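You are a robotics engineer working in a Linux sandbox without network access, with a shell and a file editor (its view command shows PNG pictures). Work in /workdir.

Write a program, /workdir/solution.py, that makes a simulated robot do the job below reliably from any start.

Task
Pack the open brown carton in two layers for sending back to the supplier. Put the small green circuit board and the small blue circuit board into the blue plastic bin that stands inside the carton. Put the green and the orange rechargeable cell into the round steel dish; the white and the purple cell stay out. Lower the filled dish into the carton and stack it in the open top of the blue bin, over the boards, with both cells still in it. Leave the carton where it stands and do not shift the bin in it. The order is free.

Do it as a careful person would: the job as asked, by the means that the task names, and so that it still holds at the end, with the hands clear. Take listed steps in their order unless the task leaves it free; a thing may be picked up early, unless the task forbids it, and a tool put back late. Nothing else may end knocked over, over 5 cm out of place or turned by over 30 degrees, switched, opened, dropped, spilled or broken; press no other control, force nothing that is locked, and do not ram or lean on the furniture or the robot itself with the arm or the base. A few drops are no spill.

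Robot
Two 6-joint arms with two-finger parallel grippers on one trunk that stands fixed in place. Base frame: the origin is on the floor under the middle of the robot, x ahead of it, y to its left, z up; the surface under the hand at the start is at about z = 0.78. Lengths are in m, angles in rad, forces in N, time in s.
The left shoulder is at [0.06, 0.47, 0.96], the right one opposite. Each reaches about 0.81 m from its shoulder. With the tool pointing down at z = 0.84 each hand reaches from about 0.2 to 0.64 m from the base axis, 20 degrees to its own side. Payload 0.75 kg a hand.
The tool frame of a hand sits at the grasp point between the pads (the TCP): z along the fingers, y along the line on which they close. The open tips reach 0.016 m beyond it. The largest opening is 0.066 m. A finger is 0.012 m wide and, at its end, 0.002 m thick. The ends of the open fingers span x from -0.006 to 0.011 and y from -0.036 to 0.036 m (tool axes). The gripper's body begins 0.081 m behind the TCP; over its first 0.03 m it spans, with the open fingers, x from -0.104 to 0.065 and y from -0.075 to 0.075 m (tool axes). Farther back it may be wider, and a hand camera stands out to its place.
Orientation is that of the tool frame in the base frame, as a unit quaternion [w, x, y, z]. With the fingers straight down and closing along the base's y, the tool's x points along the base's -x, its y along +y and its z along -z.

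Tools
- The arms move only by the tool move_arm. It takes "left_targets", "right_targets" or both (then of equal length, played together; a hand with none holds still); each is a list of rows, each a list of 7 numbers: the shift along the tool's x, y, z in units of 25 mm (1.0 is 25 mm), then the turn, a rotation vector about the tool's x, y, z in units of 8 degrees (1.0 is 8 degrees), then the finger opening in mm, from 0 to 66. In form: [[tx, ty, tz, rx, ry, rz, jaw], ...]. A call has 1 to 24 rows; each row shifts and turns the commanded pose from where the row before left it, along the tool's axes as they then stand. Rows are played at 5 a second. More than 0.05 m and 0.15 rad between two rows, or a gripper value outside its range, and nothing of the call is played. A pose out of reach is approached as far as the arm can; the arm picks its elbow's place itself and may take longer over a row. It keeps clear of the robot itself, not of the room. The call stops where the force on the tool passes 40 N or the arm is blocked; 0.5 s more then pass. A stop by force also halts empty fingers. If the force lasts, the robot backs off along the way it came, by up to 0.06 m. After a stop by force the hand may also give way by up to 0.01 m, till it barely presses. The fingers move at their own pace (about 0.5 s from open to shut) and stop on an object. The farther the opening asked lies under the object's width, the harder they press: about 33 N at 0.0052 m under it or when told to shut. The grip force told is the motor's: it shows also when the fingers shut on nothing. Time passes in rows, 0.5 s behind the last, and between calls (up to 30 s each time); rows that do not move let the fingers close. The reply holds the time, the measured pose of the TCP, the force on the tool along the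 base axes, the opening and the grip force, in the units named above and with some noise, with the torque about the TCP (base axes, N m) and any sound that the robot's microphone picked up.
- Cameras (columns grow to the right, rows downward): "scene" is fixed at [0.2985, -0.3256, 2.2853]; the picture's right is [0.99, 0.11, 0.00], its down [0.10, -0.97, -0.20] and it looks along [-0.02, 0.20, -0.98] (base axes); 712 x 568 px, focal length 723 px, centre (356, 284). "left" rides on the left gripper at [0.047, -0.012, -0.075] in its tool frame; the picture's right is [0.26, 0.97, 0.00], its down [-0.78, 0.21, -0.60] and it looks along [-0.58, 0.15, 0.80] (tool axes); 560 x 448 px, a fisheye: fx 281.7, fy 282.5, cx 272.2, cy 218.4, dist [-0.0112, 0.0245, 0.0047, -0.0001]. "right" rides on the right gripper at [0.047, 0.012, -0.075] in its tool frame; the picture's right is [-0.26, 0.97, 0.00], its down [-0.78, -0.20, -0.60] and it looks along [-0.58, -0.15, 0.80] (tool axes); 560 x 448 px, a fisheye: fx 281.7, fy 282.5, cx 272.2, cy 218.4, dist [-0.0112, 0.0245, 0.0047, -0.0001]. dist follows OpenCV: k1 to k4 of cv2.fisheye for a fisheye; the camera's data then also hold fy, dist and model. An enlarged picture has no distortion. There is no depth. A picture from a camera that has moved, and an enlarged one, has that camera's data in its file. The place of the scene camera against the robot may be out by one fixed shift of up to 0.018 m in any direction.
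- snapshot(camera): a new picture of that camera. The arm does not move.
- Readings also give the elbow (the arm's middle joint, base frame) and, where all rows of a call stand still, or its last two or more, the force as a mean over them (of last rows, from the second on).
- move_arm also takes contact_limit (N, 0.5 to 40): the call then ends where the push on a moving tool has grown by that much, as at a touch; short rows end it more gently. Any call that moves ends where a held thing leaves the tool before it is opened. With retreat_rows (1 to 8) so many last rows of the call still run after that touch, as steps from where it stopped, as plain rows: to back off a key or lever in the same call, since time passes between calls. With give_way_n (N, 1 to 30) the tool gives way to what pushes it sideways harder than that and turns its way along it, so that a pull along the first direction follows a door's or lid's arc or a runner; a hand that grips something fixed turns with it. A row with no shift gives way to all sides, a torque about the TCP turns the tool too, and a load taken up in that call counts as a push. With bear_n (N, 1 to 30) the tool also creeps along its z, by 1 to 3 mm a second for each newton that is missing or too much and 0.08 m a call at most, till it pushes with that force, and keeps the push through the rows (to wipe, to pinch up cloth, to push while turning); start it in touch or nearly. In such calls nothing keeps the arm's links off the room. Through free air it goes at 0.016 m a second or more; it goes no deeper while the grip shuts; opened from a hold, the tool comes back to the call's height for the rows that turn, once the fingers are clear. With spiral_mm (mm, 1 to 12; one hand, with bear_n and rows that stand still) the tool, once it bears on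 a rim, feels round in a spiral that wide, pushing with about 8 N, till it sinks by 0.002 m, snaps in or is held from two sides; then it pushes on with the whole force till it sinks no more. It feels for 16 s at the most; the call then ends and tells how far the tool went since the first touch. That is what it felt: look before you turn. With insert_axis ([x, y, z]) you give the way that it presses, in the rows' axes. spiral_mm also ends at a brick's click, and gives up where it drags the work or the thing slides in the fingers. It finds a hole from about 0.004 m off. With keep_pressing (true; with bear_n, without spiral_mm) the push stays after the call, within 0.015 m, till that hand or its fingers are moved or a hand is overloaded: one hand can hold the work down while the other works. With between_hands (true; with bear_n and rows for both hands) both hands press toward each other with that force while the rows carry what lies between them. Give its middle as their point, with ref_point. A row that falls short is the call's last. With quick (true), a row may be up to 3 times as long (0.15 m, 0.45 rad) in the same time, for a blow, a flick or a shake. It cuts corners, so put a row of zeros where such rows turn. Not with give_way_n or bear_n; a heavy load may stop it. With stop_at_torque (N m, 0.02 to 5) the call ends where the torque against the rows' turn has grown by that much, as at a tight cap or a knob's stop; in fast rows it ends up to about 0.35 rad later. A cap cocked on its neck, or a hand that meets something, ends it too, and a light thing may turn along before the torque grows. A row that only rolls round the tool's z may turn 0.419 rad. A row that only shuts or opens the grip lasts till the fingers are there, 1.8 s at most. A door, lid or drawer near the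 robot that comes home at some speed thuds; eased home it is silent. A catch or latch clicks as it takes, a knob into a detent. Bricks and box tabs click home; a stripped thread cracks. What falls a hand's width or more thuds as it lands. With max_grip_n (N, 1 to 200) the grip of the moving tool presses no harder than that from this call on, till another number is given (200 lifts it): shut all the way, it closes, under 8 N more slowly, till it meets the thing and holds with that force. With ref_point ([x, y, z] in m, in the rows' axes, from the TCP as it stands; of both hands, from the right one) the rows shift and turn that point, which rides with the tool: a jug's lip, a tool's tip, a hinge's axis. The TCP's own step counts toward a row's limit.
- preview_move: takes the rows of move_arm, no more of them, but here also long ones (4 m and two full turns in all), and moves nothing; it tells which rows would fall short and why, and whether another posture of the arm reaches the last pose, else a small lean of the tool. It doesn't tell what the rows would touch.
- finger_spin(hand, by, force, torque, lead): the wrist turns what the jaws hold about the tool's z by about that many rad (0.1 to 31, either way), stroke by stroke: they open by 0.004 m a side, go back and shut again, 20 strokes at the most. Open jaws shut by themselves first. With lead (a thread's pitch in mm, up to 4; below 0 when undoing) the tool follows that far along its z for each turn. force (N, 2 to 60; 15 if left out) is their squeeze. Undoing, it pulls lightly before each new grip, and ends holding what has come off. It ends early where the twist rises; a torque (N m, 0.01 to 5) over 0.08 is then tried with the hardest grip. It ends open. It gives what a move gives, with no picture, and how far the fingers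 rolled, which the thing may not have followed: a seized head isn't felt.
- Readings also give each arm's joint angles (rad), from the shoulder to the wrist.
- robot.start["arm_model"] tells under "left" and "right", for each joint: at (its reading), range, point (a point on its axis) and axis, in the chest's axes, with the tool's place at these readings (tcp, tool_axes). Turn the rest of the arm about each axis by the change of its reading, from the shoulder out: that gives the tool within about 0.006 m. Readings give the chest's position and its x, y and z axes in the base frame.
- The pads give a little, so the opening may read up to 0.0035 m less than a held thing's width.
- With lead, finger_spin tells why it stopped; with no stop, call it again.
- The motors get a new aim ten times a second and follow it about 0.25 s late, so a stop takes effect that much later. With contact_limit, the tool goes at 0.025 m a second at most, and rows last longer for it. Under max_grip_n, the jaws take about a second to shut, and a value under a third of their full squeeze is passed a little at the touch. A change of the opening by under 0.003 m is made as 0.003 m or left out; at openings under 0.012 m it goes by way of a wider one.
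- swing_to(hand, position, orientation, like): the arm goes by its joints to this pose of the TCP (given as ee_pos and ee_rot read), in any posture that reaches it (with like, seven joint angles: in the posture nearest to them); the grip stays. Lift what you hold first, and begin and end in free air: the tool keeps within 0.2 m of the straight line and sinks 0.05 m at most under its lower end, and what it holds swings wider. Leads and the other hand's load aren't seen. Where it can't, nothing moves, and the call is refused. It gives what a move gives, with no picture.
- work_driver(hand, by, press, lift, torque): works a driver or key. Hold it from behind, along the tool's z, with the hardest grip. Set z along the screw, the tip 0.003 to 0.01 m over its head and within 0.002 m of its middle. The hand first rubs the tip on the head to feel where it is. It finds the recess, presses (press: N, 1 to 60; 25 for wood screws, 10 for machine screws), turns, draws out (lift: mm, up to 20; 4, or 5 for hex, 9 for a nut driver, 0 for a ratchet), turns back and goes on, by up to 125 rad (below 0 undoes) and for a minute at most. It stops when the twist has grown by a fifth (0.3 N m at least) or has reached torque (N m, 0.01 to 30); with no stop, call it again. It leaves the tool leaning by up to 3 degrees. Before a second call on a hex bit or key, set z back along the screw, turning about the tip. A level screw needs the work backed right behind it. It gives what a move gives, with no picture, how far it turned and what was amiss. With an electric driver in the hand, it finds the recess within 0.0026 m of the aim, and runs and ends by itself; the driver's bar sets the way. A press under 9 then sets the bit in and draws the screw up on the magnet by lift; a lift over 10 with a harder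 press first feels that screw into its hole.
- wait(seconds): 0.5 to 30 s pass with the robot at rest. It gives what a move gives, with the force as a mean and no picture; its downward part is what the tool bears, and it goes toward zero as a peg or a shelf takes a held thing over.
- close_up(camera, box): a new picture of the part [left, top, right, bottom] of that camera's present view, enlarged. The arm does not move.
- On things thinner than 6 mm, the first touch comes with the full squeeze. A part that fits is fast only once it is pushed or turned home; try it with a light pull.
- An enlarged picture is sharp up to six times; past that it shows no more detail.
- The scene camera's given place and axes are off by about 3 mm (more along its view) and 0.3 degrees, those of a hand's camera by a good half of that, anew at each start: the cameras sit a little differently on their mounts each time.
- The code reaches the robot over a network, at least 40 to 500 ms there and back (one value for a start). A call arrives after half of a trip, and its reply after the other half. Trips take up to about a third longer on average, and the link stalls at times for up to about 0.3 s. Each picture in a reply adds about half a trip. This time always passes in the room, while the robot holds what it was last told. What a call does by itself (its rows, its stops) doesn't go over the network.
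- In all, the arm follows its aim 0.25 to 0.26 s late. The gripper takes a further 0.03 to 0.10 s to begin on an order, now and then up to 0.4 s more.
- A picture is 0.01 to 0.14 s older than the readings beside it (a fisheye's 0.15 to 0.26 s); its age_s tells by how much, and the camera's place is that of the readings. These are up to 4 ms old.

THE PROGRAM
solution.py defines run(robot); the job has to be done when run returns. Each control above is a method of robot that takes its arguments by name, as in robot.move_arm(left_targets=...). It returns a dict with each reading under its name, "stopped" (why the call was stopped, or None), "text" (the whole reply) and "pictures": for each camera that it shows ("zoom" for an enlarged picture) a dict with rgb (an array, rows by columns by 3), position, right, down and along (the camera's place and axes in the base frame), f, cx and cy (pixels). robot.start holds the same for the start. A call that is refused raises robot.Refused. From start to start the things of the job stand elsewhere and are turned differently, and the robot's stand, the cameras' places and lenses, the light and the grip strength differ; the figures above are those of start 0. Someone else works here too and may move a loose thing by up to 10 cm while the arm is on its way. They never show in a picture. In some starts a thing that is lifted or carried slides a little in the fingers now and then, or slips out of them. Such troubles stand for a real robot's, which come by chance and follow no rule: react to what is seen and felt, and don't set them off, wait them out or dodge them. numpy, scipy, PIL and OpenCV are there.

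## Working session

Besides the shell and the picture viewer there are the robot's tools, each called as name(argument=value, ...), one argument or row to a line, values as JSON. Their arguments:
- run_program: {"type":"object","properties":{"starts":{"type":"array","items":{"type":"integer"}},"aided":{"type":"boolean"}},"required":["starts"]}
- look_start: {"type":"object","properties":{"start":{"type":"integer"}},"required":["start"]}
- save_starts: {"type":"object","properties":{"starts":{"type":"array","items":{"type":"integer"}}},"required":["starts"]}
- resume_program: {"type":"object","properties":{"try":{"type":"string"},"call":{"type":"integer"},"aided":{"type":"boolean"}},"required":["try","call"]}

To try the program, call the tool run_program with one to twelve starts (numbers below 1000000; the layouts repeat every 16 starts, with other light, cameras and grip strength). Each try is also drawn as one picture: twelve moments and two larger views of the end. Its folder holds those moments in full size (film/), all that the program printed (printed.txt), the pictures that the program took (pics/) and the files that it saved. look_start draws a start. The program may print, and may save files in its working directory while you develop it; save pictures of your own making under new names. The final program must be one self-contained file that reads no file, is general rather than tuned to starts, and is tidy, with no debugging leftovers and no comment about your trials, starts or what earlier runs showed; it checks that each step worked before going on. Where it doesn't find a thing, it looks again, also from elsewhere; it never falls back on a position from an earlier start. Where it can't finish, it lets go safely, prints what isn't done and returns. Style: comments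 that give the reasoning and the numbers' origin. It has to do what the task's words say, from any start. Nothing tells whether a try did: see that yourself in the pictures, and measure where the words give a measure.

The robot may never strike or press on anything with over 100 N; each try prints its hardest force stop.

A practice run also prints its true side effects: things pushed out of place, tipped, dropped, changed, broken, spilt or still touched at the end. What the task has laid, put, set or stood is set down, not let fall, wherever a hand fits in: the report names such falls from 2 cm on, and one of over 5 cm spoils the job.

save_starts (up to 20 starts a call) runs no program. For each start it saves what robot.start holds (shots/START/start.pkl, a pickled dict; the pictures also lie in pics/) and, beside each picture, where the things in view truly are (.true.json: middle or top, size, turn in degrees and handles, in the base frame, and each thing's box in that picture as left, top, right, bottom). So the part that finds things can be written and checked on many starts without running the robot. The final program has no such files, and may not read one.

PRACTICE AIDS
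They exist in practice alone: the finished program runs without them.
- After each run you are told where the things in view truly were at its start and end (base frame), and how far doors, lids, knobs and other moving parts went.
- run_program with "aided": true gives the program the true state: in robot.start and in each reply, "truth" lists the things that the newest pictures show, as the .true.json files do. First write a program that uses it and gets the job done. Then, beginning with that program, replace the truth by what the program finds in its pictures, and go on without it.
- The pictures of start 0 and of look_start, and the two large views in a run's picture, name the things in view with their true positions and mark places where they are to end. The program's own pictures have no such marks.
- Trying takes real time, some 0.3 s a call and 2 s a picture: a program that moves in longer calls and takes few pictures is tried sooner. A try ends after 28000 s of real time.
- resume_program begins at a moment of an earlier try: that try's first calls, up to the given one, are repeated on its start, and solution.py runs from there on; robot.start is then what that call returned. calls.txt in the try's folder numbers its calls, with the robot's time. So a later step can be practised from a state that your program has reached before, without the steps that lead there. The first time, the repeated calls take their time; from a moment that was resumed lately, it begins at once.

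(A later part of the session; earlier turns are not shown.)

```bash
cd /workdir && cat parts/p1.py parts/p2.py
```

```text
"""Pack the carton in two layers: both circuit boards into the bin, the green and the orange cell into the
steel dish, and the dish into the bin's open top.

Seeing. The things' shapes are known, so each is found by a pattern search and then placed by fitting its
outline to the picture: roughly in the scene camera's, exactly in a hand camera's. The hands lie some degrees
off their readings, so the same fits also feed a Kalman filter over the joints' offsets.

Moving. The hand is wider than the bin and hardly clears the carton. Each grasp and each place is therefore
searched for with a model of the hand, approached by stages with a look at each, and checked afterwards.

Trouble. Whatever goes amiss (a thing has been moved, has slid in the fingers or has dropped) raises a Setback.
The hands are then freed, everything is looked at anew, and the job goes on with what is not yet in its place.
"""
import itertools

import cv2
import numpy as np
from scipy.linalg import block_diag
from scipy.spatial import ConvexHull
from scipy.spatial.transform import Rotation

DEG = np.pi / 180
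UP = np.array([0.0, 0.0, 1.0])
DOWN = np.diag([-1.0, 1.0, -1.0])       # the tool's axes with the fingers straight down


class Setback(Exception):
    """A step did not work out; the job goes on from a fresh look at everything."""


# ---------------------------------------------------------------- poses (4 x 4 matrices)

def turn(vector):
    vector = np.array(vector, float)
    return Rotation.from_rotvec(vector.reshape(-1, 3)).as_matrix().reshape(vector.shape + (3,))


def turn_vector(matrix):
    return Rotation.from_matrix(matrix).as_rotvec()


def pose(position=(0, 0, 0), axes=np.eye(3)):
    """A frame, or a stack of frames where the position or the axes are stacks."""
    position = np.asarray(position, float)
    out = np.zeros(np.broadcast_shapes(position.shape[:-1], axes.shape[:-2]) + (4, 4))
    out[..., :3, :3], out[..., :3, 3], out[..., 3, 3] = axes, position, 1
    return out


def flat_pose(x, y, z, yaw):
    return pose((x, y, z), turn(UP * yaw))


def yaw_of(frame):
    return np.arctan2(frame[1, 0], frame[0, 0])


def place(frame, points):
    """Points given in the frame, in base axes; a stack of frames gives a stack of point sets."""
    origin = frame[:3, 3] if frame.ndim == 2 else frame[..., None, :3, 3]
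    return np.asarray(points) @ frame[..., :3, :3].swapaxes(-1, -2) + origin


def inverse(frame):
    return pose(-frame[:3, :3].T @ frame[:3, 3], frame[:3, :3].T)


def shifted(frame, shift):
    return pose(frame[..., :3, 3] + shift, frame[..., :3, :3])


def nudged(frame, change):
    """The frame shifted by change[:3] and turned about its own origin by change[3:], in base axes."""
    return pose(frame[..., :3, 3] + change[..., :3], turn(change[..., 3:]) @ frame[..., :3, :3])


def change_between(first, second):
    return np.r_[second[:3, 3] - first[:3, 3], turn_vector(second[:3, :3] @ first[:3, :3].T)]


def gap(first, second):
    """How far two frames are apart, in m; a turn counts as the way of a point 5 cm out."""
    return np.linalg.norm(change_between(first, second) * [1, 1, 1, 0.05, 0.05, 0.05])


def unit(vector):
    return vector / (np.linalg.norm(vector, axis=-1, keepdims=True) + 1e-12)


def angle_about(axis, first, second):
    return np.arctan2((np.cross(first, second) * axis).sum(-1), (first * second).sum(-1))


def heading(angle):
    return np.stack([np.cos(angle), np.sin(angle), np.zeros_like(angle)], -1)


def wrapped(angle):
    return (angle + np.pi) % (2 * np.pi) - np.pi


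def combinations(*values):
    return np.array(list(itertools.product(*values)), float)


def circle(radius, z, count):
    return radius * heading(np.arange(count) * 2 * np.pi / count) + z * UP


# ---------------------------------------------------------------- shapes
# Sizes in m, measured on enlarged pictures of the things. Each thing's origin is the middle
# of its foot; a cell's is its centre, with its axis along x.

BENCH = 0.78                                    # height of the bench, from the robot's description
CARTON = np.array([0.125, 0.105, 0.180])        # half length, half width, height
CARD = 0.004                                    # thickness of the carton's walls and floor
BIN = np.array([0.1175, 0.075, 0.125])          # half length and half width at the rim, height
BIN_TOP_INSIDE = np.array([0.105, 0.0715])      # free half sizes at the rim (a ledge takes some length)
BIN_FLOOR_INSIDE = np.array([0.107, 0.064])     # and at the floor: the walls slope
BIN_FLOOR = 0.004
BOARD = np.array([0.045, 0.030, 0.007])         # half length, half width, height of its face on the spacers
RELAY = np.array([0.0222, 0.0116, 0.022])       # middle of the relay's top on the board
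RELAY_HALF = np.array([0.0125, 0.0095])
TERMINAL = np.array([-0.0015, -0.0235, 0.0175]) # and of the terminal block's, which is green on both boards
CELL_HALF, CELL_RADIUS = 0.024, 0.007           # of its coloured wrap; the button stands 2 mm out
DISH_RIM, DISH_HEIGHT = 0.075, 0.042            # radius and height of the rim
DISH_FLOOR_RADIUS, DISH_FLOOR = 0.0628, 0.014   # the floor stands this high on the dish's foot
DISH_WALL = 0.0036                              # thickness of its wall
DISH_FOOT_RADIUS = 0.045
DISH_SEAT = 0.090                               # its foot's height in the bin's frame when it hangs in the bin's top


class Solid:
    """A convex body: it hides what lies behind it, and its outline can be fitted to a picture."""

    def __init__(self, points, bare_ends=False):
        hull = ConvexHull(points)
        self.points, self.middle = points, points.mean(0)
        self.planes = np.unique(hull.equations.round(9), axis=0)
        self.triangles = points[hull.simplices]
        edges = np.array([(*np.intersect1d(hull.simplices[a], hull.simplices[b]), a, b)
                          for a, near in enumerate(hull.neighbors) for b in near
                          if a < b and hull.equations[a, :3] @ hull.equations[b, :3] < 0.9999])
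        self.ends, self.faces = points[edges[:, :2]], hull.equations[edges[:, 2:]]
        self.coloured = (np.abs(self.faces[..., 0]) < 0.99) | (not bare_ends)

    def outline(self, eye):
        """The edges round the coloured faces that the eye sees."""
        facing = (self.faces[..., :3] @ eye + self.faces[..., 3] > 0) & self.coloured
        return self.ends[facing[:, 0] != facing[:, 1]]

    def hides(self, eye, points, margin):
        """Whether the sight lines to the points pass through the body, grown by the margin."""
        height = self.planes[:, :3] @ eye + self.planes[:, 3] - margin
        rate = (points - eye) @ self.planes[:, :3].T
        crossing = -height / np.where(np.abs(rate) < 1e-12, 1e-12, rate)
        enter = np.where(rate < 0, crossing, 0.0).max(-1)
        leave = np.where(rate >= 0, crossing, 1.0).min(-1)
        return np.maximum(enter, 0) < np.minimum(leave, 1)


class Line:
    """A curve through the points, such as a rim."""

    def __init__(self, points, closed=True):
        self.middle = points.mean(0)
        self.ends = np.stack([points, np.roll(points, -1, 0)], 1)[:None if closed else -1]

    def outline(self, eye):
        return self.ends


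def box(half_x, half_y, low, high):
    return combinations((-half_x, half_x), (-half_y, half_y), (low, high))


def rectangle(half_x, half_y, z):
    return Line(combinations((-half_x, half_x), (-half_y, half_y), (z,))[[0, 1, 3, 2]])


def edge_points(shapes, spacing):
    """Points along all edges of the shapes."""
    points = np.vstack([np.linspace(first, second, int(np.linalg.norm(second - first) / spacing) + 2)
                        for shape in shapes for first, second in shape.ends])
    return np.unique(points.round(5), axis=0)


def patch(half_x, half_y, middle):
    """Points that cover a level rectangle."""
    return combinations(np.linspace(-half_x, half_x, 9), np.linspace(-half_y, half_y, 5), (0,)) + middle


CARTON_BODY = Solid(box(*CARTON[:2], 0, CARTON[2]))
BIN_RIM = rectangle(*BIN)
BOARD_PLATE = Solid(box(*BOARD[:2], BOARD[2] - 0.0016, BOARD[2]))
BOARD_BODY = Solid(box(*BOARD[:2], 0, BOARD[2]))
RELAY_BODY = Solid(box(*RELAY_HALF, BOARD[2], RELAY[2]) + RELAY * [1, 1, 0])
TERMINAL_BODY = Solid(box(0.0155, 0.0035, BOARD[2], TERMINAL[2]) + TERMINAL * [1, 1, 0])
CELL_BODY = Solid(np.vstack([circle(CELL_RADIUS, z, 12) for z in (-CELL_HALF, CELL_HALF)])[:, [2, 0, 1]], bare_ends=True)
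DISH_RIM_LINE = Line(circle(DISH_RIM, DISH_HEIGHT + 0.0007, 72))     # its rolled edge stands a little proud
DISH_FLOOR_LINE = Line(circle(DISH_FLOOR_RADIUS, DISH_FLOOR, 72))
DISH_BODY = Solid(np.vstack([circle(DISH_RIM, DISH_HEIGHT, 16), circle(DISH_FLOOR_RADIUS + DISH_WALL, DISH_FLOOR - 0.002, 16),
                             circle(DISH_FOOT_RADIUS, 0, 16)]))

# The hand, in tool axes, from enlarged side views of the gripper; they agree with the robot's description.
WIDE_OPEN = 0.066       # the largest opening
TIP = 0.016             # the fingertips reach this far beyond the TCP
PAD_X = 0.004           # the middle of the pads lies this far off the TCP along the tool's x
PADS = pose((PAD_X, 0, TIP - 0.005))    # a load turns about this point when it swings
# The finger on the +y side, its pad at y = 0. It widens from 11 x 2 mm at the tip to 56 x 27 mm at its root.
FINGER = np.vstack([combinations((PAD_X - wide, PAD_X + wide), (inner, outer), (z,)) for z, wide, inner, outer in
                    ((TIP, 0.0055, 0.0, 0.002), (-0.030, 0.020, 0.003, 0.023), (-0.052, 0.028, 0.005, 0.027),
                     (-0.072, 0.022, 0.005, 0.027))])
FINGERS = {side: Solid(FINGER * [1, side, 1]) for side in (-1, 1)}
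# Its outline near the tip, as the hand's camera sees it.
FINGER_OUTLINE = np.array([(-0.0149, 0.0037, -0.0218), (-0.0012, 0, TIP), (0.009, 0, TIP), (0.0152, 0.0161, -0.017)])
HAND_BODY = [Solid(points) for points in (
    combinations((-0.018, 0.018), (-0.075, 0.075), (-0.072, -0.100)),           # the fingers' rail
    combinations((-0.040, 0.032), (-0.045, 0.045), (-0.085, -0.105)),           # and its back
    combinations((0.020, 0.065), (-0.024, 0.024), (-0.070, -0.098)),            # the camera
    combinations((-0.042, 0.022), (-0.030, 0.030), (-0.100, -0.225)),           # the wrist
    combinations((-0.070, -0.030), (-0.020, 0.020), (-0.112, -0.135)),          # a bracket, and the block on it
    np.array([(x, y, z) for y in (-0.023, 0.023)
              for x, z in ((-0.106, -0.094), (-0.117, -0.116), (-0.075, -0.136), (-0.064, -0.113))]))]
HAND_POINTS = edge_points(HAND_BODY, 0.012)
FINGER_POINTS = edge_points([FINGERS[1]], 0.012)


def finger_points(opening):
    """Points on both fingers' edges; a stack of openings gives a stack of them."""
    one = FINGER_POINTS + np.asarray(opening)[..., None, None] * [0, 0.5, 0]
    return np.concatenate([one, one * [1, -1, 1]], -2)
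```

```bash
cd /workdir && cat parts/p7.py
```

```text
# ---------------------------------------------------------------- the job

TRIES = 8       # so many goes at one thing, and it is given up
# A load crosses the carton's rim so high that it still clears it if it slides to the fingertips or swings down on the way.
OVER_CARTON = BENCH + CARTON[2] + 0.045


class Job:
    def __init__(self, robot):
        self.room = Room(robot)
        self.planner = Planner(self.room)
        self.calibrated = set()
        self.troubles = (Setback, robot.Refused, np.linalg.LinAlgError)

    # ------------ moving

    def go(self, arm, path):
        """Follow the path; whether it ran to its end."""
        stopped = arm.follow(path)
        if arm.load is not None and (arm.opening < 0.5 * arm.width or "left the tool" in (stopped or "")):
            thing, arm.load, frame = arm.load, None, arm.tool @ arm.held
            in_bin = thing in self.room.boards and self.room.lies_in("bin", frame)      # unless it turns up elsewhere
            self.room.note(thing, "bin" if in_bin else None, frame)
            raise Setback(f"the {thing.name} slipped out of the fingers")
        return not stopped

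    def creep(self, arm, path):
        """Follow a path of 5 mm rows, four at a time, till the tool falls behind; whether it got through.
        The force reading is no help: friction shifts it by 20 to 50 N whenever a joint turns round. But the
        arm yields a millimetre to about 1.3 N, so such a stretch presses with little more than 25 N."""
        for stretch in np.array_split(path, (len(path) + 3) // 4):
            ahead = unit(stretch[-1, :3, 3] - arm.tool[:3, 3])
            if not self.go(arm, stretch):
                return False
            if (stretch[-1, :3, 3] - arm.tool[:3, 3]) @ ahead > 0.012:
                arm.ease(stretch[-1])
                return False
        return True

    def travel(self, arm, goal, gently=False, ignore=()):
        """The dish is carried slowly, since its cells roll. Five rows are played a second."""
        pace = 0.005 if gently else 0.03 if arm.load is None else 0.012 if arm.load is self.room.dish else 0.02
        if not (self.creep if gently else self.go)(arm, self.planner.way(arm, goal, pace, ignore)):
            raise Setback(f"the {arm.side} hand is blocked")

    def park_pose(self, arm):
        """High and beyond its shoulder, where the arm hides nothing of the job from the scene camera."""
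        return pose(arm.shoulder + [0.19, 0.09 * np.sign(arm.shoulder[1]), 0.12], DOWN)

    def park(self, arm):
        if gap(arm.tool, self.park_pose(arm)) > 0.05:
            self.travel(arm, self.park_pose(arm))

    @staticmethod
    def above(arm, goal, height, lead_in=0.0):
        """The pose that far short of the goal: back along the fingers by up to `lead_in`, the rest straight up."""
        back = min(height, lead_in)
        return arm.within_reach(shifted(goal, (height - back) * UP - back * goal[:3, 2])[None])[0]

    # ------------ looking

    def look(self, arm, things=()):
        """Take a picture with the hand's camera, and bring up to date the hand's place, its load and the things."""
        room = self.room
        view = room.hand_view(arm)
        view.load_seen = arm.load is not None and room.see_load(view, arm)
        view.boxes_seen = room.see_boxes(view)
        view.seen = [thing for thing in things if room.locate(view, thing, thing.spot, thing.frame[:3, 3])]
        return view

    def calibrate(self, arm):
        """Look at the carton from three postures: that tells the joints' offsets, and ties the hand to the scene camera."""
        if arm in self.calibrated:
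            return
        towards = unit((self.room.carton[:3, 3] - arm.shoulder) * [1, 1, 0])
        bearing, seen = np.arctan2(towards[1], towards[0]), 0
        for aside, back, pitch in ((0.0, 0.22, 0.0), (-0.7, 0.20, 0.25), (0.7, 0.18, -0.15), (0.3, 0.15, 0.0), (-0.3, 0.15, 0.1)):
            position = self.room.carton[:3, 3] - back * heading(bearing + aside) + UP * (CARTON[2] + 0.08)
            self.travel(arm, self.above(arm, pose(position, tool_axes(bearing + aside, pitch)), 0))
            seen += self.look(arm).boxes_seen
            if seen == 3:
                break
        if seen < 2:
            raise Setback(f"the {arm.side} hand's camera does not make out the carton")
        self.calibrated.add(arm)

    def find(self, whole, thing):
        """Search the scene camera's picture for the thing, and make sure on an enlarged one. The dish is always
        enlarged, since its glare can wash out the cells in the whole picture."""
        room = self.room
        return any(room.locate(room.scene_view(whole, frame[:3, 3], 0.11), thing, spot, frame[:3, 3], learn=False)
                   for spot in room.spots(thing)
                   for frame in ([room.dish.frame] if spot == "dish" else room.candidates(whole, thing, spot)))

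    def survey(self):
        """With the arms out of the way, see where everything is now."""
        room = self.room
        for arm in room.arms:
            self.park(arm)
        whole = room.scene_view()
        if not room.clutter or min(room.fit_boxes(whole, 0.006)[1].found) < 0.5:
            if not room.find_boxes(whole):
                raise Setback("the carton is not to be seen")
        things = [thing for thing in [room.dish] + room.cells + room.boards if not room.carried(thing)]
        for thing in things:
            if thing.spot == "dish" and room.dish.spot is None:
                thing.spot = None
            elif not self.find(whole, thing) and not (thing in room.boards and thing.spot == "bin"):
                thing.spot = None       # but a board in the bin may lie in the shade, behind a wall or under the dish
        room.map_clutter(whole)
        for thing in things:
            if thing.spot is None and thing.tries < TRIES:
                self.search(thing)

    def search(self, thing):
        """Look for a thing that the scene camera doesn't show with the hands' cameras:
        where it was last, in the carton and about the bench."""
        room = self.room
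        last = (room.carton if thing.frame is None else thing.frame)[:3, 3]
        for arm in sorted(room.arms, key=lambda arm: (arm.load is not None, np.linalg.norm(arm.shoulder - last))):
            if arm.load is None:
                arm.jaw = WIDE_OPEN     # else the fingers hide most of the view
            self.calibrate(arm)
            around = [arm.shoulder + 0.28 * heading(-np.sign(arm.shoulder[1]) * angle * DEG) for angle in (50, 25, 0, -25)]
            for point in [last, room.carton[:3, 3]] + around:
                way = (point - arm.shoulder) * [1, 1, 0]
                bearing, out = np.arctan2(way[1], way[0]), np.clip(np.linalg.norm(way) - 0.04, 0.26, 0.52)
                position = (arm.shoulder + out * heading(bearing)) * [1, 1, 0] + UP * (BENCH + CARTON[2] + 0.06)
                self.travel(arm, self.above(arm, pose(position, tool_axes(bearing)), 0))
                view = self.look(arm, [room.dish] if thing.goal == "dish" and room.dish.spot in ("bench", "bin") else [])
                if any(room.locate(view, thing, spot, position) for spot in room.spots(thing)):
                    return self.park(arm)
            self.park(arm)

    # ------------ taking and leaving

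    def approach(self, arm, plan, look, heights, lead_in=0.0, ignore=()):
        """Close in on a pose by stages, with a look at each. plan() gives a function that tells the pose by what
        was last seen; if that has moved much, someone has moved the thing or the load has slid, and it is planned anew."""
        aim, stage = None, 0
        for looks in range(12):
            if aim is None:
                aim = plan()
                planned, stage = aim(), 0
            goal = self.above(arm, aim(), heights[stage], lead_in)
            self.travel(arm, goal, gently=stage > 0, ignore=ignore if stage > 0 else ())
            look(stage)
            if gap(planned, aim()) > 0.015:
                aim = None
            elif stage < len(heights) - 1:
                stage += 1
            else:       # the last stretch makes good 5 mm, and more where further looks bring the hand no nearer
                aside = change_between(arm.tool, self.above(arm, aim(), heights[stage], lead_in))[:2]
                if np.linalg.norm(aside) < 0.005 + 0.001 * max(looks - len(heights), 0):
                    return aim()
        raise Setback(f"the {arm.side} hand does not get to its place")

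    def lower(self, arm, goal, lead_in=0.0):
        """The last stretch; gives how far the tool stays from the goal. It is lined up 1 cm short, and after that
        only the height is made good, since the fingers may be touching. A tool that is too low is left so."""
        free = all(self.creep(arm, arm.between(arm.tool, stop, 0.005)) for stop in (self.above(arm, goal, 0.01, lead_in), goal))
        for _ in range(2):
            high = arm.tool[2, 3] - goal[2, 3]
            if not free or high < 0.002:
                break
            down = shifted(arm.tool, -high * UP)
            free = self.go(arm, down[None])
            if free and arm.tool[2, 3] - goal[2, 3] > 0.8 * high:       # it stands on something
                arm.ease(down)
                break
        return gap(arm.tool, shifted(goal, UP * min(arm.tool[2, 3] - goal[2, 3], 0)))

    def take(self, arm, thing):
        room = self.room
        others = [room.dish] if thing.spot == "dish" else []
        inside = [cell for cell in room.cells if thing is room.dish and cell.spot == "dish"]

        def plan():
            arm.grip, arm.jaw = self.planner.grasp(arm, thing)
            return lambda: thing.frame @ arm.grip

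        def look(stage):
            if thing not in self.look(arm, others + [thing] + inside).seen:
                raise Setback(f"the {thing.name} is not where it was")

        goal = self.approach(arm, plan, look, (0.09, max(0.03, thing.lead_in)), thing.lead_in, [thing])
        if self.lower(arm, goal, thing.lead_in) > 0.005:
            raise Setback(f"the fingers do not get down to the {thing.name}")
        arm.set_jaw(0)
        if arm.opening < thing.least_width:
            raise Setback(f"the fingers missed the {thing.name}")
        arm.load, arm.held, arm.width, arm.taken = thing, inverse(arm.tool) @ thing.frame, arm.opening, (thing.spot, arm.tool)
        thing.spot, thing.arm = "hand", arm

    def lift(self, arm, height, lead_in=0.0):
        self.go(arm, arm.between(arm.tool, self.above(arm, arm.tool, height, lead_in), 0.005))

    def check_hold(self, arm):
        """Look at the load. If it has slid or swung by more than three times the scatter of a grasp, it is put back to
        be taken anew. So is one that the camera can't make out, unless that goes on: then the opening is trusted."""
        thing, seen = arm.load, self.look(arm).load_seen
        loose = arm.slide[2] > 0.007 or np.linalg.norm(arm.slide[3:]) > 12 * DEG
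        if loose if seen else thing.tries <= TRIES // 2:
            self.put_back(arm)
            raise Setback(f"the {thing.name} does not hang in the hand as it should")

    def leave(self, arm, spot):
        room, thing = self.room, arm.load
        if spot == "bin":       # a load that has swung down would catch on the carton's rim
            short = OVER_CARTON - place(arm.tool @ arm.held, thing.points)[:, 2].min()
            self.travel(arm, self.above(arm, arm.tool, max(short, 0)))
            self.check_hold(arm)

        def plan():
            rest = self.planner.rest(arm, spot, self.release_opening(arm))
            return lambda: room.support(spot, thing)[0] @ rest @ inverse(arm.held)

        def look(stage):
            there = [other for other in room.things if other.spot == spot and thing is not room.dish]
            view = self.look(arm, [room.dish] * (spot == "dish") + there)
            if stage == 0 and not (room.dish in view.seen if spot == "dish" else view.boxes_seen):
                raise Setback(f"the {spot} is not where it was")

        over_carton = OVER_CARTON - room.support(spot, thing)[0][2, 3]
        heights = (0.08, 0.025) if spot == "dish" else (over_carton, 0.025) if thing is room.dish else (over_carton, 0.09, 0.025)
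        goal = self.approach(arm, plan, look, heights)
        if self.lower(arm, goal) > 0.008:
            raise Setback(f"the {thing.name} does not get down to its place")
        self.let_go(arm, spot)
        self.travel(arm, self.above(arm, goal, 0.09 if spot == "dish" or thing is room.dish else 0.12, thing.lead_in))
        if thing not in self.look(arm, [room.dish, thing] if spot == "dish" else [thing]).seen:
            raise Setback(f"the {thing.name} is not seen in the {spot}")

    def level(self, arm):
        """With the deep hold, the dish has to go into the bin tilted, or the hand's rail would meet the carton's rim.
        So it is taken again by the top of its wall and set level. It is lifted no more than frees it: a slip does no harm."""
        room = self.room
        self.take(arm, room.dish)
        try:
            self.lift(arm, 0.01)
            self.look(arm)
            rest = self.planner.rest(arm, "bin", self.release_opening(arm), within=0.02)
            goal = room.support("bin", room.dish)[0] @ rest @ inverse(arm.held)
            self.travel(arm, self.above(arm, goal, 0.01), gently=True)
            self.lower(arm, goal)
        finally:
            if arm.load is not None:
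                self.let_go(arm, "bin")

    @staticmethod
    def release_opening(arm):
        """The pads give by 3.5 mm, so this frees the thing by nearly 4 mm a side."""
        return min(arm.opening + 0.011, WIDE_OPEN)

    def let_go(self, arm, spot):
        thing, arm.load = arm.load, None
        self.room.note(thing, spot, arm.tool @ arm.held)
        arm.set_jaw(self.release_opening(arm))
        self.lift(arm, 0.035, thing.lead_in)

    def put_back(self, arm):
        """Set the load down where it was taken from."""
        spot, tool = arm.taken
        self.travel(arm, self.above(arm, tool, 0.05))
        self.lower(arm, tool)
        self.let_go(arm, spot)

    # ------------ the whole

    def move(self, thing):
        """Bring the thing to its goal, with the nearer hand or the one that has begun on it."""
        room = self.room
        for needed in [thing] + [room.dish] * (thing.goal == "dish"):
            if needed.spot is None:
                raise Setback(f"the {needed.name} is not to be seen")
        nearer = min(room.arms, key=lambda arm: np.linalg.norm(arm.shoulder - thing.frame[:3, 3]))
        arm = nearer if thing.spot == "bench" else thing.arm or nearer
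        if arm not in self.calibrated:
            self.calibrate(arm)
            self.survey()       # the scene camera's place is now known better
            return self.move(thing)
        if arm.load not in (None, thing):
            self.put_back(arm)
        if thing is room.dish and thing.spot == "bin":
            return self.level(arm)
        if arm.load is None:
            self.take(arm, thing)
            self.lift(arm, 0.03)
            self.check_hold(arm)
        self.leave(arm, thing.goal)

    def pack(self):
        """Boards, cells, dish; the dish last, since it closes the bin."""
        room = self.room
        for arm in room.arms:       # the hands start well above everything
            arm.follow(arm.between(arm.tool, self.park_pose(arm), 0.03))
        failed_surveys = 0
        while failed_surveys < TRIES:
            thing = None
            try:
                self.survey()
                waiting = [thing for thing in room.things if thing.tries < TRIES and not room.done(thing)]
                if not waiting:
                    break
                thing = min(waiting, key=lambda thing: thing.spot != "hand")
                thing.tries += 1
                self.move(thing)
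            except self.troubles as trouble:
                print("Setback:", trouble)
                failed_surveys += thing is None
                # A board or a cell is kept for a second go at setting it down. The dish would hang tilted meanwhile.
                self.recover(keep=thing not in (None, room.dish) and thing.tries % 2 == 1)
        self.recover(keep=False)
        for thing in room.things:
            if not room.done(thing):
                print(f"Not done: the {thing.name} is not in its place in the {thing.goal}.")

    def recover(self, keep):
        """Empty the hands, unless their loads are to be kept, and take them out of the way."""
        for arm in self.room.arms:
            try:
                if arm.load is None and arm.jaw == 0:
                    arm.set_jaw(self.release_opening(arm))
                if arm.load is not None and not keep:
                    self.put_back(arm)
                self.park(arm)
            except self.troubles as trouble:
                print("Setback:", trouble)
                arm.follow(arm.between(arm.tool, self.above(arm, arm.tool, 0.03), 0.005))


def run(robot):
    Job(robot).pack()
```

```bash
cd /workdir && cat parts/p5.py
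```

```text
# ---------------------------------------------------------------- the things of the job

def tool_axes(yaw, pitch=0.0, roll=0.0):
    """Fingers down, turned by the yaw, then leant about the closing line (pitch) and across it (roll)."""
    yaw, pitch, roll = np.broadcast_arrays(yaw, pitch, roll)
    return turn(yaw[..., None] * UP) @ DOWN @ turn(pitch[..., None] * [0, 1, 0]) @ turn(roll[..., None] * [1, 0, 0])


def with_pads_at(points, axes, depth):
    """The tool poses at which the points lie midway between the pads, `depth` up from the fingertips."""
    return pose(points - axes @ [PAD_X, 0, TIP] + depth * axes[..., 2], axes)


class Thing:
    """A loose thing. `spot` is where it was last seen ("bench", "bin", "dish", "hand" or None), `frame` how it lay,
    and `arm` the one that took it last.

    Each kind tells how to find it (places, parts), its signed distance from points in its frame, and how to
    take and leave it: grips and rests turn rows of numbers, within grip_range and rest_range, into poses
    and a measure of how much each is disliked, so that a search can weigh them against the room for the hand.
    """
    rest = 0.0          # height of its origin over what it lies on
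    lead_in = 0.0       # for this last stretch the fingers come and go along their own axis, not straight down
    give = np.array([0.004, 0.0007, 0.004, 0.02, 0.2, 0.02])    # in tool axes, how far the pads let it shift and turn

    def __init__(self, name, colour=None):
        self.name, self.colour = name, colour
        self.spot = self.frame = self.arm = None
        self.tries = 0
        self.points = edge_points(self.solids, 0.012)


class Board(Thing):
    """A circuit board. It is taken by its relay: held so, it hangs lowest, and the hand is too wide for the bin."""
    goal = "bin"
    solids = [BOARD_BODY, RELAY_BODY, TERMINAL_BODY]
    least_width = 0.015
    depth = 0.012       # the fingertips go this far down the relay's 15 mm

    def places(self, surface, spot):
        pattern = [(np.vstack([patch(0.022, 0.020, (-0.019, 0.006, BOARD[2])),
                               patch(0.040, 0.001, (0, 0.026, BOARD[2]))]), self.colour, True),
                   (patch(0.009, 0.006, RELAY), self.colour, False)]
        if spot == "bin" and self.colour == "blue":     # blue on blue: its green terminal block tells it
            pattern += [(patch(0.012, 0.001, TERMINAL), "green", True),
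                        (edge_points([rectangle(0.022, 0.010, 0)], 0.004) + TERMINAL, "green", False)]
        else:
            pattern.append((edge_points([rectangle(BOARD[0] + 0.006, BOARD[1] + 0.006, BOARD[2])], 0.005), self.colour, False))
        return surface.best_places(*surface.colour_match(pattern, np.arange(0, 360, 10) * DEG), 0.2, 0)

    def parts(self, in_sight, spot):
        def uncovered(eye, points, frame):
            return in_sight(eye, points) & ~hidden_by([RELAY_BODY, TERMINAL_BODY], frame, eye, points, 0.001)
        if self.colour == "green" or spot == "bench":
            return [Part(BOARD_PLATE, self.colour, uncovered)]
        # Against the blue bin, and with glare on it, the blue board has only plain edges and its terminal block.
        return [Part(TERMINAL_BODY, "green", lambda eye, points, frame: in_sight(eye, points)),
                Part(BOARD_PLATE, None, uncovered) if spot == "hand" else
                Part(RELAY_BODY, None, lambda eye, points, frame: in_sight(eye, points))]

    def distance(self, points):
        return box_distance(points - UP * RELAY[2] / 2, np.r_[BOARD[:2], RELAY[2] / 2])

    # A grip's numbers: one of four sides, and the pitch.
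    grip_range = [(0, 4), (-45 * DEG, 45 * DEG)]

    def grips(self, numbers):
        """Tool poses in the thing's frame, the openings to come with, and how much each grip is disliked."""
        side, pitch = np.floor(numbers[:, 0]), numbers[:, 1]
        lengthwise = side % 2 == 1
        tools = with_pads_at(RELAY - UP * self.depth / 2, tool_axes(side * np.pi / 2, pitch), self.depth / 2)
        # Crosswise, a finger must pass between the relay and a capacitor 11 mm from it.
        # From side 1 the board reaches towards the bin's end, which leaves most room for the other one.
        dislike = np.abs(pitch) / (30 * DEG) + 1.5 * ~lengthwise + 0.5 * (side == 3)
        return tools, np.where(lengthwise, 0.043, 0.030), dislike

    # x, y and yaw in the bin, the tilts about the bin's axes, and the height left to fall. The hand's rail
    # is wider than the bin and would stop on its rim 15 mm early; tilted, one end of the rail dips into
    # the bin and the board's far end comes down on the floor.
    rest_range = [(-0.075, 0.075), (-0.03, 0.03), (-np.pi, np.pi), (-16 * DEG, 16 * DEG), (-8 * DEG, 8 * DEG), (0, 0.015)]

    def rests(self, numbers):
        x, y, yaw, about_x, about_y, fall = numbers.T
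        axes = turn(np.c_[about_x, about_y, 0 * x]) @ turn(yaw[:, None] * UP)
        corners = box(*BOARD[:2], 0, 0) @ axes.swapaxes(1, 2)
        from_middle = (np.sign(x)[:, None] * (x[:, None] + corners[..., 0])).min(1)    # each keeps to its half of the bin
        dislike = ((about_x / (14 * DEG)) ** 2 + (about_y / (8 * DEG)) ** 2 + fall / 0.0015
                   + np.maximum(0.012 - from_middle, 0) / 0.003)
        return pose(np.c_[x, y, fall - corners[..., 2].min(1)], axes), dislike


class Cell(Thing):
    goal = "dish"
    solids = [CELL_BODY]
    rest = CELL_RADIUS
    least_width = 0.009

    def places(self, surface, spot):
        pattern = [(patch(0.020, 0.003, UP * CELL_RADIUS), self.colour, True),
                   (edge_points([rectangle(CELL_HALF + 0.008, CELL_RADIUS + 0.008, CELL_RADIUS)], 0.004), self.colour, False)]
        # Both ends look alike, so the yaws are counted round the last one known.
        last = 0 if self.frame is None else yaw_of(inverse(surface.frame) @ self.frame)
        yaws = last + np.arange(-90, 90, 10) * DEG
        # The wrap's saturation is 0.7 (orange) or 0.45 (green). Its mirror image in the steel is paler, and
        # so is the brown floor beside the bench; but so is the wrap itself under glare.
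        return [frame for saturation in (0.45 if self.colour == "orange" else 0.28, 0.0)
                for frame in surface.best_places(*surface.colour_match(pattern, yaws, saturation), 0.3, self.rest)]

    def parts(self, in_sight, spot):
        def stands_out(eye, points, frame):     # against the carton behind it, an orange edge doesn't
            behind = 0.02 * (self.colour == "orange" and spot == "bench")
            return in_sight(eye, points) & in_sight(eye, points + behind * unit(points - eye))
        return [Part(CELL_BODY, self.colour, stands_out)]

    def distance(self, points):
        return corner_distance(np.abs(points[..., 0]) - CELL_HALF, np.hypot(points[..., 1], points[..., 2]) - CELL_RADIUS)

    # One of four sides, the pitch and the roll. Beside a wall the hand's rail has no room across the
    # cell; then the cell is taken by its ends, with the hand leaning away.
    grip_range = [(0, 4), (-45 * DEG, 45 * DEG), (-15 * DEG, 15 * DEG)]

    def grips(self, numbers):
        side, pitch = np.floor(numbers[:, 0]), numbers[:, 1]
        by_ends = side % 2 == 1
        roll = numbers[:, 2] * ~by_ends
        axes = tool_axes(side * np.pi / 2, pitch, roll)
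        # The lowest corner of the shut fingertips comes to 1 mm over what the cell lies on.
        drop = 0.0055 * np.abs(np.sin(pitch)) + (CELL_RADIUS + 0.002) * np.abs(np.sin(roll))
        depth = (CELL_RADIUS - 0.001 - drop) / -axes[:, 2, 2]
        tools = with_pads_at(np.zeros(3), axes, depth[:, None])
        dislike = np.abs(pitch) / (30 * DEG) + np.abs(roll) / (12 * DEG) + 0.8 * by_ends
        return tools, np.where(by_ends, WIDE_OPEN, 0.034), dislike

    # x, y and yaw on the dish's floor, and how far one end is tipped down, for a hand that leans too far to fit in.
    rest_range = [(-0.035, 0.035), (-0.035, 0.035), (-np.pi, np.pi), (-25 * DEG, 25 * DEG)]

    def rests(self, numbers):
        x, y, yaw, tip = numbers.T
        fingers = self.arm.held[2, :3]      # it is round, so it may be rolled till the hand stands upright over it
        axes = turn(yaw[:, None] * UP) @ turn(tip[:, None] * [0, 1, 0]) @ turn([-np.arctan2(fingers[1], -fingers[2]), 0, 0])
        height = CELL_RADIUS + CELL_HALF * np.abs(np.sin(tip)) + 0.001
        return pose(np.c_[x, y, height], axes), np.hypot(x, y) / 0.03 + np.abs(tip) / (6 * DEG)


class Dish(Thing):
    """The steel dish. It is pinched by its sloping wall, the fingers leaning out along it."""
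    goal = "bin"
    solids = [DISH_BODY]
    least_width = 0.0012
    slope = 21 * DEG
    lead_in = 0.033
    give = np.array([0.004, 0.0012, 0.008, 0.07, 0.2, 0.05])    # its weight is far off the pads, and twists them

    def places(self, surface, spot):
        rings = [(DISH_RIM - 0.001, DISH_HEIGHT), (DISH_FLOOR_RADIUS, DISH_FLOOR)]
        return surface.best_places(*surface.ring_match(rings), 0.2, 0)

    def parts(self, in_sight, spot):
        return [Part(DISH_RIM_LINE, None, lambda eye, points, frame: in_sight(eye, points)),
                Part(DISH_FLOOR_LINE, None, lambda eye, points, frame: in_sight(eye, points) & seen_in_dish(eye, points, frame))]

    def distance(self, points, inside=False):
        share = np.clip((points[..., 2] - DISH_FLOOR) / (DISH_HEIGHT - DISH_FLOOR), -1, 1)
        out = np.hypot(points[..., 0], points[..., 1]) - DISH_FLOOR_RADIUS - share * (DISH_RIM - DISH_WALL - DISH_FLOOR_RADIUS)
        return corner_distance(np.where(inside, -out, out - DISH_WALL), points[..., 2] - DISH_HEIGHT)

    @property
    def grip_range(self):
        """Where on the rim, which way round the hand is, the pitch, and how far the fingertips go down the wall's 30 mm.
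        The dish's weight levers the fingers apart, and only a deep hold is safe under a weak grip. The shallow one stays
        above a cell that lies against the wall, and in the bin it keeps the hand's rail above the carton's rim."""
        return [(-np.pi, np.pi), (0, 2), (-25 * DEG, 25 * DEG), (0.014, 0.014 if self.spot == "bin" else 0.027)]

    def grips(self, numbers):
        azimuth, flip, pitch, depth = numbers[:, 0], np.floor(numbers[:, 1]), numbers[:, 2], numbers[:, 3:]
        axes = turn(heading(azimuth + np.pi / 2) * self.slope) @ tool_axes(azimuth + (flip - 0.5) * np.pi, pitch)
        points = (DISH_RIM - DISH_WALL / 2 - depth / 2 * np.tan(self.slope)) * heading(azimuth) + UP * (DISH_HEIGHT - depth / 2)
        dislike = np.abs(pitch) / (20 * DEG) + (0.027 - depth[:, 0]) / 0.002
        return with_pads_at(points, axes, depth / 2), np.full(len(numbers), 0.026), dislike

    rest_range = [(-0.012, 0.012), (-np.pi, np.pi), (-5 * DEG, 5 * DEG), (-5 * DEG, 5 * DEG)]     # x, yaw and tilts in the bin

    def rests(self, numbers):
        x, yaw, about_x, about_y = numbers.T
        axes = turn(np.c_[about_x, about_y, 0 * x]) @ turn(yaw[:, None] * UP)
        rim = np.c_[x, 0 * x, DISH_HEIGHT + 0.001 + DISH_RIM * np.abs(about_x)]     # the lower side just meets the bin
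        return pose(rim - DISH_HEIGHT * axes[:, :, 2], axes), (x / 0.012) ** 2 + (about_x ** 2 + about_y ** 2) / (3 * DEG) ** 2


def corner_distance(first, second):
    """Signed distance from a body, given those from two of its sides that meet at a right angle."""
    return np.hypot(np.maximum(first, 0), np.maximum(second, 0)) + np.minimum(np.maximum(first, second), 0)


def outline_distance(points, half):
    return corner_distance(np.abs(points[..., 0]) - half[..., 0], np.abs(points[..., 1]) - half[..., 1])


def box_distance(points, half):
    return corner_distance(outline_distance(points, half), np.abs(points[..., 2]) - half[2])


# ---------------------------------------------------------------- what is known of the work place

# Standard deviations of what is unknown at first. The joints' offsets account for the "2 to 6 degrees"
# by which a hand lies off its readings; they leave about 1.5 mm and 0.4 degrees, which change with the posture.
OFFSET_SPREAD = np.array([1.5, 1.0, 1.0, 3.0, 2.5, 2.5]) * DEG
REST_SPREAD = np.array([0.002] * 3 + [0.5 * DEG] * 3)
SCENE_SPREAD = np.array([0.010] * 3 + [0.3 * DEG] * 3)
MOUNT_SPREAD = np.array([0.002] * 3 + [0.2 * DEG] * 3)
BOX_SPREAD = np.array([0.02, 0.02, 6 * DEG] * 2)                    # carton and bin, as the pattern search finds them
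LYING_SPREAD = np.array([0.01, 0.01, 0.0004, 0.006, 0.006, 0.2])    # a thing that lies flat
STANDING_SPREAD = np.r_[LYING_SPREAD[:5], 1e-4]                     # the dish is round, so its yaw is held
HANGING_SPREAD = np.array([0.005] * 3 + [0.15, 0.15, 1e-4])         # the dish in the bin's top
# How a load may have moved between the pads since the last look: along the tool's x, along its z, and about its y.
SLIDES = [(0, 0, 0), (0, 0.006, 0), (0, 0.012, 0), (0, 0.018, 0), (0, 0.024, 0), (0.008, 0, 0), (-0.008, 0, 0),
          *((0, down, swing) for down, swing in itertools.product((0, 0.009), (0.2, -0.2, 0.4, -0.4, 0.8, -0.8)))]
SCENE, BOXES = slice(24, 30), slice(30, 36)
WORK_AREA = (pose((0.40, 0, BENCH)), (0.32, 0.72))                  # the part of the bench that the arms reach


class Room:
    """A Kalman filter over both arms' errors, the scene camera's error and the places of carton and bin,
    and the loose things as they were last seen."""

    def __init__(self, robot):
        self.robot = robot
        self.gains = {camera: white_gains(picture["rgb"]) for camera, picture in robot.start["pictures"].items()}
        self.state = np.zeros(36)
        self.cov = np.diag(np.r_[OFFSET_SPREAD, REST_SPREAD, OFFSET_SPREAD, REST_SPREAD, SCENE_SPREAD, BOX_SPREAD] ** 2)
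        self.arms = [Arm(robot, "left", self.state[:12]), Arm(robot, "right", self.state[12:24])]
        self.boards = [Board("green board", "green"), Board("blue board", "blue")]
        self.cells = [Cell("green cell", "green"), Cell("orange cell", "orange")]
        self.dish = Dish("dish")
        self.things = self.boards + self.cells + [self.dish]
        self.clutter = []

    @staticmethod
    def boxes_at(numbers):
        return flat_pose(*numbers[:2], BENCH, numbers[2]), flat_pose(*numbers[3:5], BENCH + CARD, numbers[5])

    @property
    def carton(self):
        return self.boxes_at(self.state[BOXES])[0]

    @property
    def bin(self):
        return self.boxes_at(self.state[BOXES])[1]

    # ------------ pictures

    def attach(self, view, base, rates):
        """Tie the view's camera to the filter: it rides on `base`, which is off by rates @ state."""
        riding = inverse(base) @ view.frame
        view.rates = rates
        view.camera = lambda change: nudged(base, rates @ self.state + change) @ riding
        view.frame = view.camera(0)
        return view

    def scene_view(self, whole=None, around=None, half=None):
        """The scene camera's picture, or, given that, a new enlarged one that reaches `half` around a point."""
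        if whole is None:
            picture = self.robot.snapshot(camera="scene")["pictures"]["scene"]
        else:
            size = half * whole.focal[0] / np.linalg.norm(around - whole.frame[:3, 3]) * whole.size / whole.size[1]
            middle = np.clip(whole.pixels(around), size, whole.size - size)
            box = [int(edge) for edge in (*(middle - size), *(middle + size))]
            picture = self.robot.close_up(camera="scene", box=box)["pictures"]["zoom"]
        view = View(picture, self.gains["scene"])
        return self.attach(view, view.frame, np.eye(36)[SCENE])

    def hand_view(self, arm):
        view = View(self.robot.snapshot(camera=arm.side)["pictures"][arm.side], self.gains[arm.side])
        camera = inverse(arm.read) @ view.frame
        fingers = [pose((0, side * arm.opening / 2, 0)) for side in FINGERS]
        if arm.mount is None and arm.load is None:
            # Grasps hang on where the camera sits against the fingers, and the picture shows that.
            outlines = [Part(Line(FINGER_OUTLINE * [1, side, 1], closed=False), "dark") for side in FINGERS]
            fit = Fit(view, outlines, lambda x: (nudged(camera, x), fingers), MOUNT_SPREAD, 0.06)
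            arm.mount = fit.x if min(fit.found) > 0.8 else None
        view.frame = camera if arm.mount is None else nudged(camera, arm.mount)
        for solid, frame in zip(FINGERS.values(), fingers):
            view.cover(solid, frame, 4)
        rows, columns = np.indices(view.blind.shape)
        view.blind[np.hypot(columns - view.centre[0], rows - view.centre[1]) > 1.12 * view.focal[0]] = 1    # the lens's rim
        view.frame = arm.read @ view.frame

        # What the joints' offsets don't explain is forgotten as the hand moves on.
        first = 12 * self.arms.index(arm)
        rest = slice(first + 6, first + 12)
        kept = np.ones(36)
        kept[rest] = 0.9 * np.exp(-gap(arm.last_look, arm.read) / 0.15)
        arm.last_look = arm.read
        self.state *= kept
        self.cov *= np.outer(kept, kept)
        self.cov[rest, rest] += np.diag((1 - kept[rest] ** 2) * REST_SPREAD ** 2)
        rates = np.zeros((6, 36))
        rates[:, first:first + 12] = np.hstack([arm.linkage(arm.read)[1], np.eye(6)])
        return self.attach(view, arm.read, rates)

    def learn(self, view, rates, fit):
        """Take a fit into the filter, if it is plausible. Its first numbers are the change of rates @ state."""
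        prior, count = rates @ self.cov @ rates.T, len(rates)
        if fit.x[:count] @ np.linalg.solve(prior, fit.x[:count]) > 40:
            return False
        gain = self.cov @ rates.T @ np.linalg.inv(prior)
        self.state += gain @ fit.x[:count]
        self.cov += gain @ (fit.cov[:count, :count] - prior) @ gain.T
        view.frame = view.camera(0)
        return True

    def sight_reach(self, view, distance):
        """The angle by which something at that distance may lie off its expected place in the view."""
        spread = np.sqrt(np.diag(view.rates @ self.cov @ view.rates.T))
        return 2.5 * np.hypot(spread[:3].max() / distance, spread[3:].max())

    # ------------ carton and bin

    def fit_boxes(self, view, reach):
        """Fit the carton's outline and the bin's rim. The bin's front is cut low, so its rim ends there."""
        def rim_in_sight(eye, points, frame):
            return self.sight("carton")(eye, points) & (place(inverse(frame), points)[:, 0] > -0.095)

        def build(x):
            return view.camera(x[:6]), self.boxes_at(self.state[BOXES] + x[6:])

        rates = np.vstack([view.rates, np.eye(36)[BOXES]])
        parts = [Part(CARTON_BODY, "orange"), Part(BIN_RIM, "blue", rim_in_sight)]
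        return rates, Fit(view, parts, build, rates @ self.cov @ rates.T, reach)

    def see_boxes(self, view):
        """Correct the camera by the carton and the bin. Whether they were seen, and where they should be."""
        rates, fit = self.fit_boxes(view, min(self.sight_reach(view, 0.2) + 0.02, 0.2))
        return sum(fit.shown) > 20 and fit.share > 0.6 and self.learn(view, rates, fit)

    def find_boxes(self, whole):
        """Find the carton by its brown rim round the blue bin, in the scene camera's picture."""
        surface = Surface(whole, *WORK_AREA, lambda eye, points: True)
        pattern = [(patch(0.10, 0.06, UP * 0.11), "blue", True), (edge_points([BIN_RIM], 0.01), "blue", True),
                   (edge_points([rectangle(*(CARTON - [CARD, CARD, 0]))], 0.01), "orange", True)]
        for frame in surface.best_places(*surface.colour_match(pattern, np.arange(-90, 90, 5) * DEG), 0.1, 0):
            self.state[BOXES] = [*frame[:2, 3], yaw_of(frame)] * 2
            self.cov[BOXES, :] = self.cov[:, BOXES] = 0
            self.cov[BOXES, BOXES] = np.diag(BOX_SPREAD ** 2)
            view = self.scene_view(whole, frame[:3, 3] + UP * 0.12, 0.2)
            rates, fit = self.fit_boxes(view, 0.02)
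            if min(fit.found) > 0.6 and self.learn(view, rates, fit):
                whole.frame = whole.camera(0)
                return True
        return False

    # ------------ loose things

    def sight(self, spot, thing=None):
        """A test for which points at the spot an eye can see."""
        def in_sight(eye, points):
            if spot == "dish":
                return seen_in_dish(eye, points, self.dish.frame) & self.sight(self.dish.spot, self.dish)(eye, points)
            if spot == "hand":
                return np.ones(points.shape[:-1], bool)
            if spot == "bench":
                seen = ~hidden_by([CARTON_BODY], self.carton, eye, points)
            else:
                seen = seen_in_box(eye, points, self.carton, *(CARTON - [CARD, CARD, 0]))
            if spot == "bin" and thing is not self.dish:
                seen &= seen_in_box(eye, points, self.bin, *BIN_TOP_INSIDE, BIN[2])
            if thing is not self.dish and self.dish.spot in ("bench", "bin"):
                seen &= ~hidden_by(self.dish.solids, self.dish.frame, eye, points)
            return seen
        return in_sight

    def support(self, spot, thing):
        """The frame of what the thing would lie on at the spot, and the half sizes of the area to search there."""
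        if spot == "bench":
            return WORK_AREA
        if spot == "dish":
            return self.dish.frame @ pose(UP * DISH_FLOOR), (0.10, 0.10)
        return self.bin @ pose(UP * (DISH_SEAT if thing is self.dish else BIN_FLOOR)), (0.17, 0.13)

    def lies_in(self, spot, frame):
        """Whether a thing's middle at that frame is within the spot's walls."""
        if spot == "dish":
            return np.linalg.norm(place(inverse(self.dish.frame), frame[:3, 3])[:2]) < DISH_FLOOR_RADIUS
        if spot == "bin":
            return outline_distance(place(inverse(self.bin), frame[:3, 3]), BIN_FLOOR_INSIDE) < 0
        return outline_distance(place(inverse(self.carton), frame[:3, 3]), CARTON) > 0

    def spots(self, thing):
        """Where the thing may be, the likeliest first."""
        spots = ["bench"] if thing.goal == "dish" and self.dish.spot in (None, "hand") else ["bench", thing.goal]
        return sorted(spots, key=lambda spot: spot != thing.spot)

    def carried(self, thing):
        return thing.spot == "hand" or (thing.spot == "dish" and self.dish.spot == "hand")

    def done(self, thing):
        if thing is not self.dish or thing.spot != "bin":
            return thing.spot == thing.goal
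        # Seated, the dish hangs by its sloping wall on the bin's two long sides, and keeps any tilt that it is left with.
        # The hand gets it level to 3 or 4 degrees; with each go a degree more is accepted, so that there is an end to it.
        seat = inverse(self.support("bin", thing)[0]) @ thing.frame
        return seat[2, 2] > np.cos((4 + thing.tries) * DEG) and (np.abs(seat[:3, 3]) < [0.03, 0.012, 0.01]).all()

    def candidates(self, view, thing, spot, around=None):
        frame, half = self.support(spot, thing)
        if around is not None and spot == "bench":
            frame, half = pose((*around[:2], BENCH)), (0.2, 0.2)    # it may have been moved by 0.1 m
        places = thing.places(Surface(view, frame, half, self.sight(spot, thing)), spot)
        return [frame for frame in places if self.lies_in(spot, frame)]

    def locate(self, view, thing, spot, around=None, learn=True):
        """Look for the thing at the spot; where it is found, note its frame. It helps to place the camera, too."""
        parts = thing.parts(self.sight(spot, thing), spot)
        own = LYING_SPREAD if thing is not self.dish else STANDING_SPREAD if spot == "bench" else HANGING_SPREAD
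        spread = block_diag(view.rates @ self.cov @ view.rates.T * (1 if learn else 1e-6), np.diag(own ** 2))
        starts, fits = self.candidates(view, thing, spot, around), []
        if thing.spot == spot and learn:        # also as it was last, but lying flat
            support = self.support(spot, thing)[0]
            last = inverse(support) @ thing.frame
            starts.append(support @ flat_pose(*last[:2, 3], thing.rest, yaw_of(last) * (thing is not self.dish)))
        for frame in starts:
            def build(x):
                return view.camera(x[:6]), [frame @ nudged(np.eye(4), x[6:])] * len(parts)

            fit = Fit(view, parts, build, spread, 0.008 / np.linalg.norm(frame[:3, 3] - view.frame[:3, 3]))
            if fit.share * sum(fit.shown) >= (11 if learn else 22):     # fewer edge points could be anything's
                fits.append(fit)
                if fit.share > 0.85:
                    break
        # On the white bench a coloured thing shows nearly all its outline; steel, the bin's shade and
        # the mirror images in the dish hide some of it.
        least = 0.5 if spot == "dish" else 0.75 if spot == "bench" and thing.colour else 0.6
        for fit in sorted(fits, key=lambda fit: -fit.share):
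            if fit.share > least and (not learn or self.learn(view, view.rates, fit)):
                self.note(thing, spot, fit.frames[0])
                return True
        return False

    def note(self, thing, spot, frame):
        for cell in self.cells:
            if thing is self.dish and cell.spot == "dish":
                cell.frame = frame @ inverse(thing.frame) @ cell.frame
        thing.spot, thing.frame = spot, frame

    def see_load(self, view, arm):
        """Measure how the thing hangs in the hand, and then mark it as in the way. Whether it was seen."""
        parts = arm.load.parts(self.sight("hand"), "hand")
        tool, gripped = arm.tool, inverse(arm.grip @ PADS)

        def fit_near(slide, spread, reach, start=None):
            def build(x):
                return view.frame, [tool @ nudged(PADS, slide + x) @ gripped] * len(parts)
            return Fit(view, parts, build, spread, reach, start)

        def worth(fit):     # a fit far from the last one has to be clearly better: the bin has edges, too
            return fit.share - min(10 * gap(tool @ arm.held, fit.frames[0]), 0.12)

        fits = [fit_near(arm.slide, arm.load.give / 5, 0.015)]      # mostly it has not moved
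        for aside, down, swing in SLIDES:
            if fits[-1].share > 0.9:
                break
            start = arm.slide + [aside, 0, down, 0, swing, 0]
            slid = start * [1, 0, start[2] > 0, 0, 1, 0] * (np.abs(start) > arm.load.give)      # the rest is scatter
            fits.append(fit_near(slid, arm.load.give, 0.045, start - slid))
        fit = max(fits, key=worth)
        seen = sum(fit.shown) >= 12 and worth(fit) > 0.55
        if seen:
            arm.held = inverse(tool) @ fit.frames[0]
        for solid in arm.load.solids:
            view.cover(solid, tool @ arm.held, 6)
        return seen

    # ------------ room for the hand

    def map_clutter(self, whole):
        """Guess where other things stand: what is dark or strongly coloured on the white bench and not ours.
        One picture gives no heights, so a thing is taken to be as tall as it is wide, twice over."""
        def not_ours(eye, points):
            return ~np.any([hidden_by(solids, frame, eye, points, 0.008) for solids, frame in
                            [([CARTON_BODY], self.carton)] + [(t.solids, t.frame) for t in self.things if t.spot]], 0)

        hsv, seen = Surface(whole, WORK_AREA[0], np.add(WORK_AREA[1], 0.1), not_ours).layer(whole.hsv, 0)
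        taken = seen & ((hsv[..., 2] < 0.4 * np.percentile(hsv[..., 2], 80)) | (hsv[..., 1] > 0.45))
        depth = GRID * cv2.distanceTransform(taken.astype(np.uint8), cv2.DIST_L2, 5)
        self.clutter = [(4 * radius, GRID * cv2.distanceTransform((depth < radius).astype(np.uint8), cv2.DIST_L2, 5) - radius)
                        for radius in (0.006, 0.012, 0.022, 0.04)]

    def clutter_distance(self, points):
        cells = np.rint((points[..., :2] - WORK_AREA[0][:2, 3] + np.add(WORK_AREA[1], 0.1)) / GRID).astype(int)
        cells = np.clip(cells, 0, np.array(self.clutter[0][1].shape) - 1)
        return np.min([np.maximum(away[cells[..., 0], cells[..., 1]], points[..., 2] - BENCH - height)
                       for height, away in self.clutter], 0).min(-1)

    def clearance(self, points, tcp, ignore=()):
        """For each set of points, its least distance from carton, bin and things. A box that the TCP is
        over counts as solid outside its opening, any other as solid all through: thin walls are easily missed."""
        local = place(inverse(self.carton), points)
        inside = outline_distance(place(inverse(self.carton), tcp), CARTON)[:, None] < 0
        out = outline_distance(local, CARTON)
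        least = corner_distance(np.where(inside, -out - CARD, out), local[..., 2] - CARTON[2]).min(-1)
        if inside.any() and "bin" not in ignore:
            local = place(inverse(self.bin), points)
            half = BIN_FLOOR_INSIDE + np.clip(local[..., 2:] / BIN[2], 0, 1) * (BIN_TOP_INSIDE - BIN_FLOOR_INSIDE)
            to_bin = corner_distance(-outline_distance(local, half), local[..., 2] - BIN[2]).min(-1)
            least = np.where(inside[:, 0], np.minimum(least, to_bin), least)
        for thing in self.things:
            if self.carried(thing) or thing.spot is None or thing in ignore:
                continue
            if np.linalg.norm(tcp - thing.frame[:3, 3], axis=1).min() > 0.25:
                continue
            local = place(inverse(thing.frame), points)
            if thing is self.dish:
                over = np.linalg.norm(place(inverse(thing.frame), tcp)[:, None, :2], axis=-1) < DISH_RIM
                least = np.minimum(least, thing.distance(local, over).min(-1))
            else:
                least = np.minimum(least, thing.distance(local).min(-1))
        return least
```

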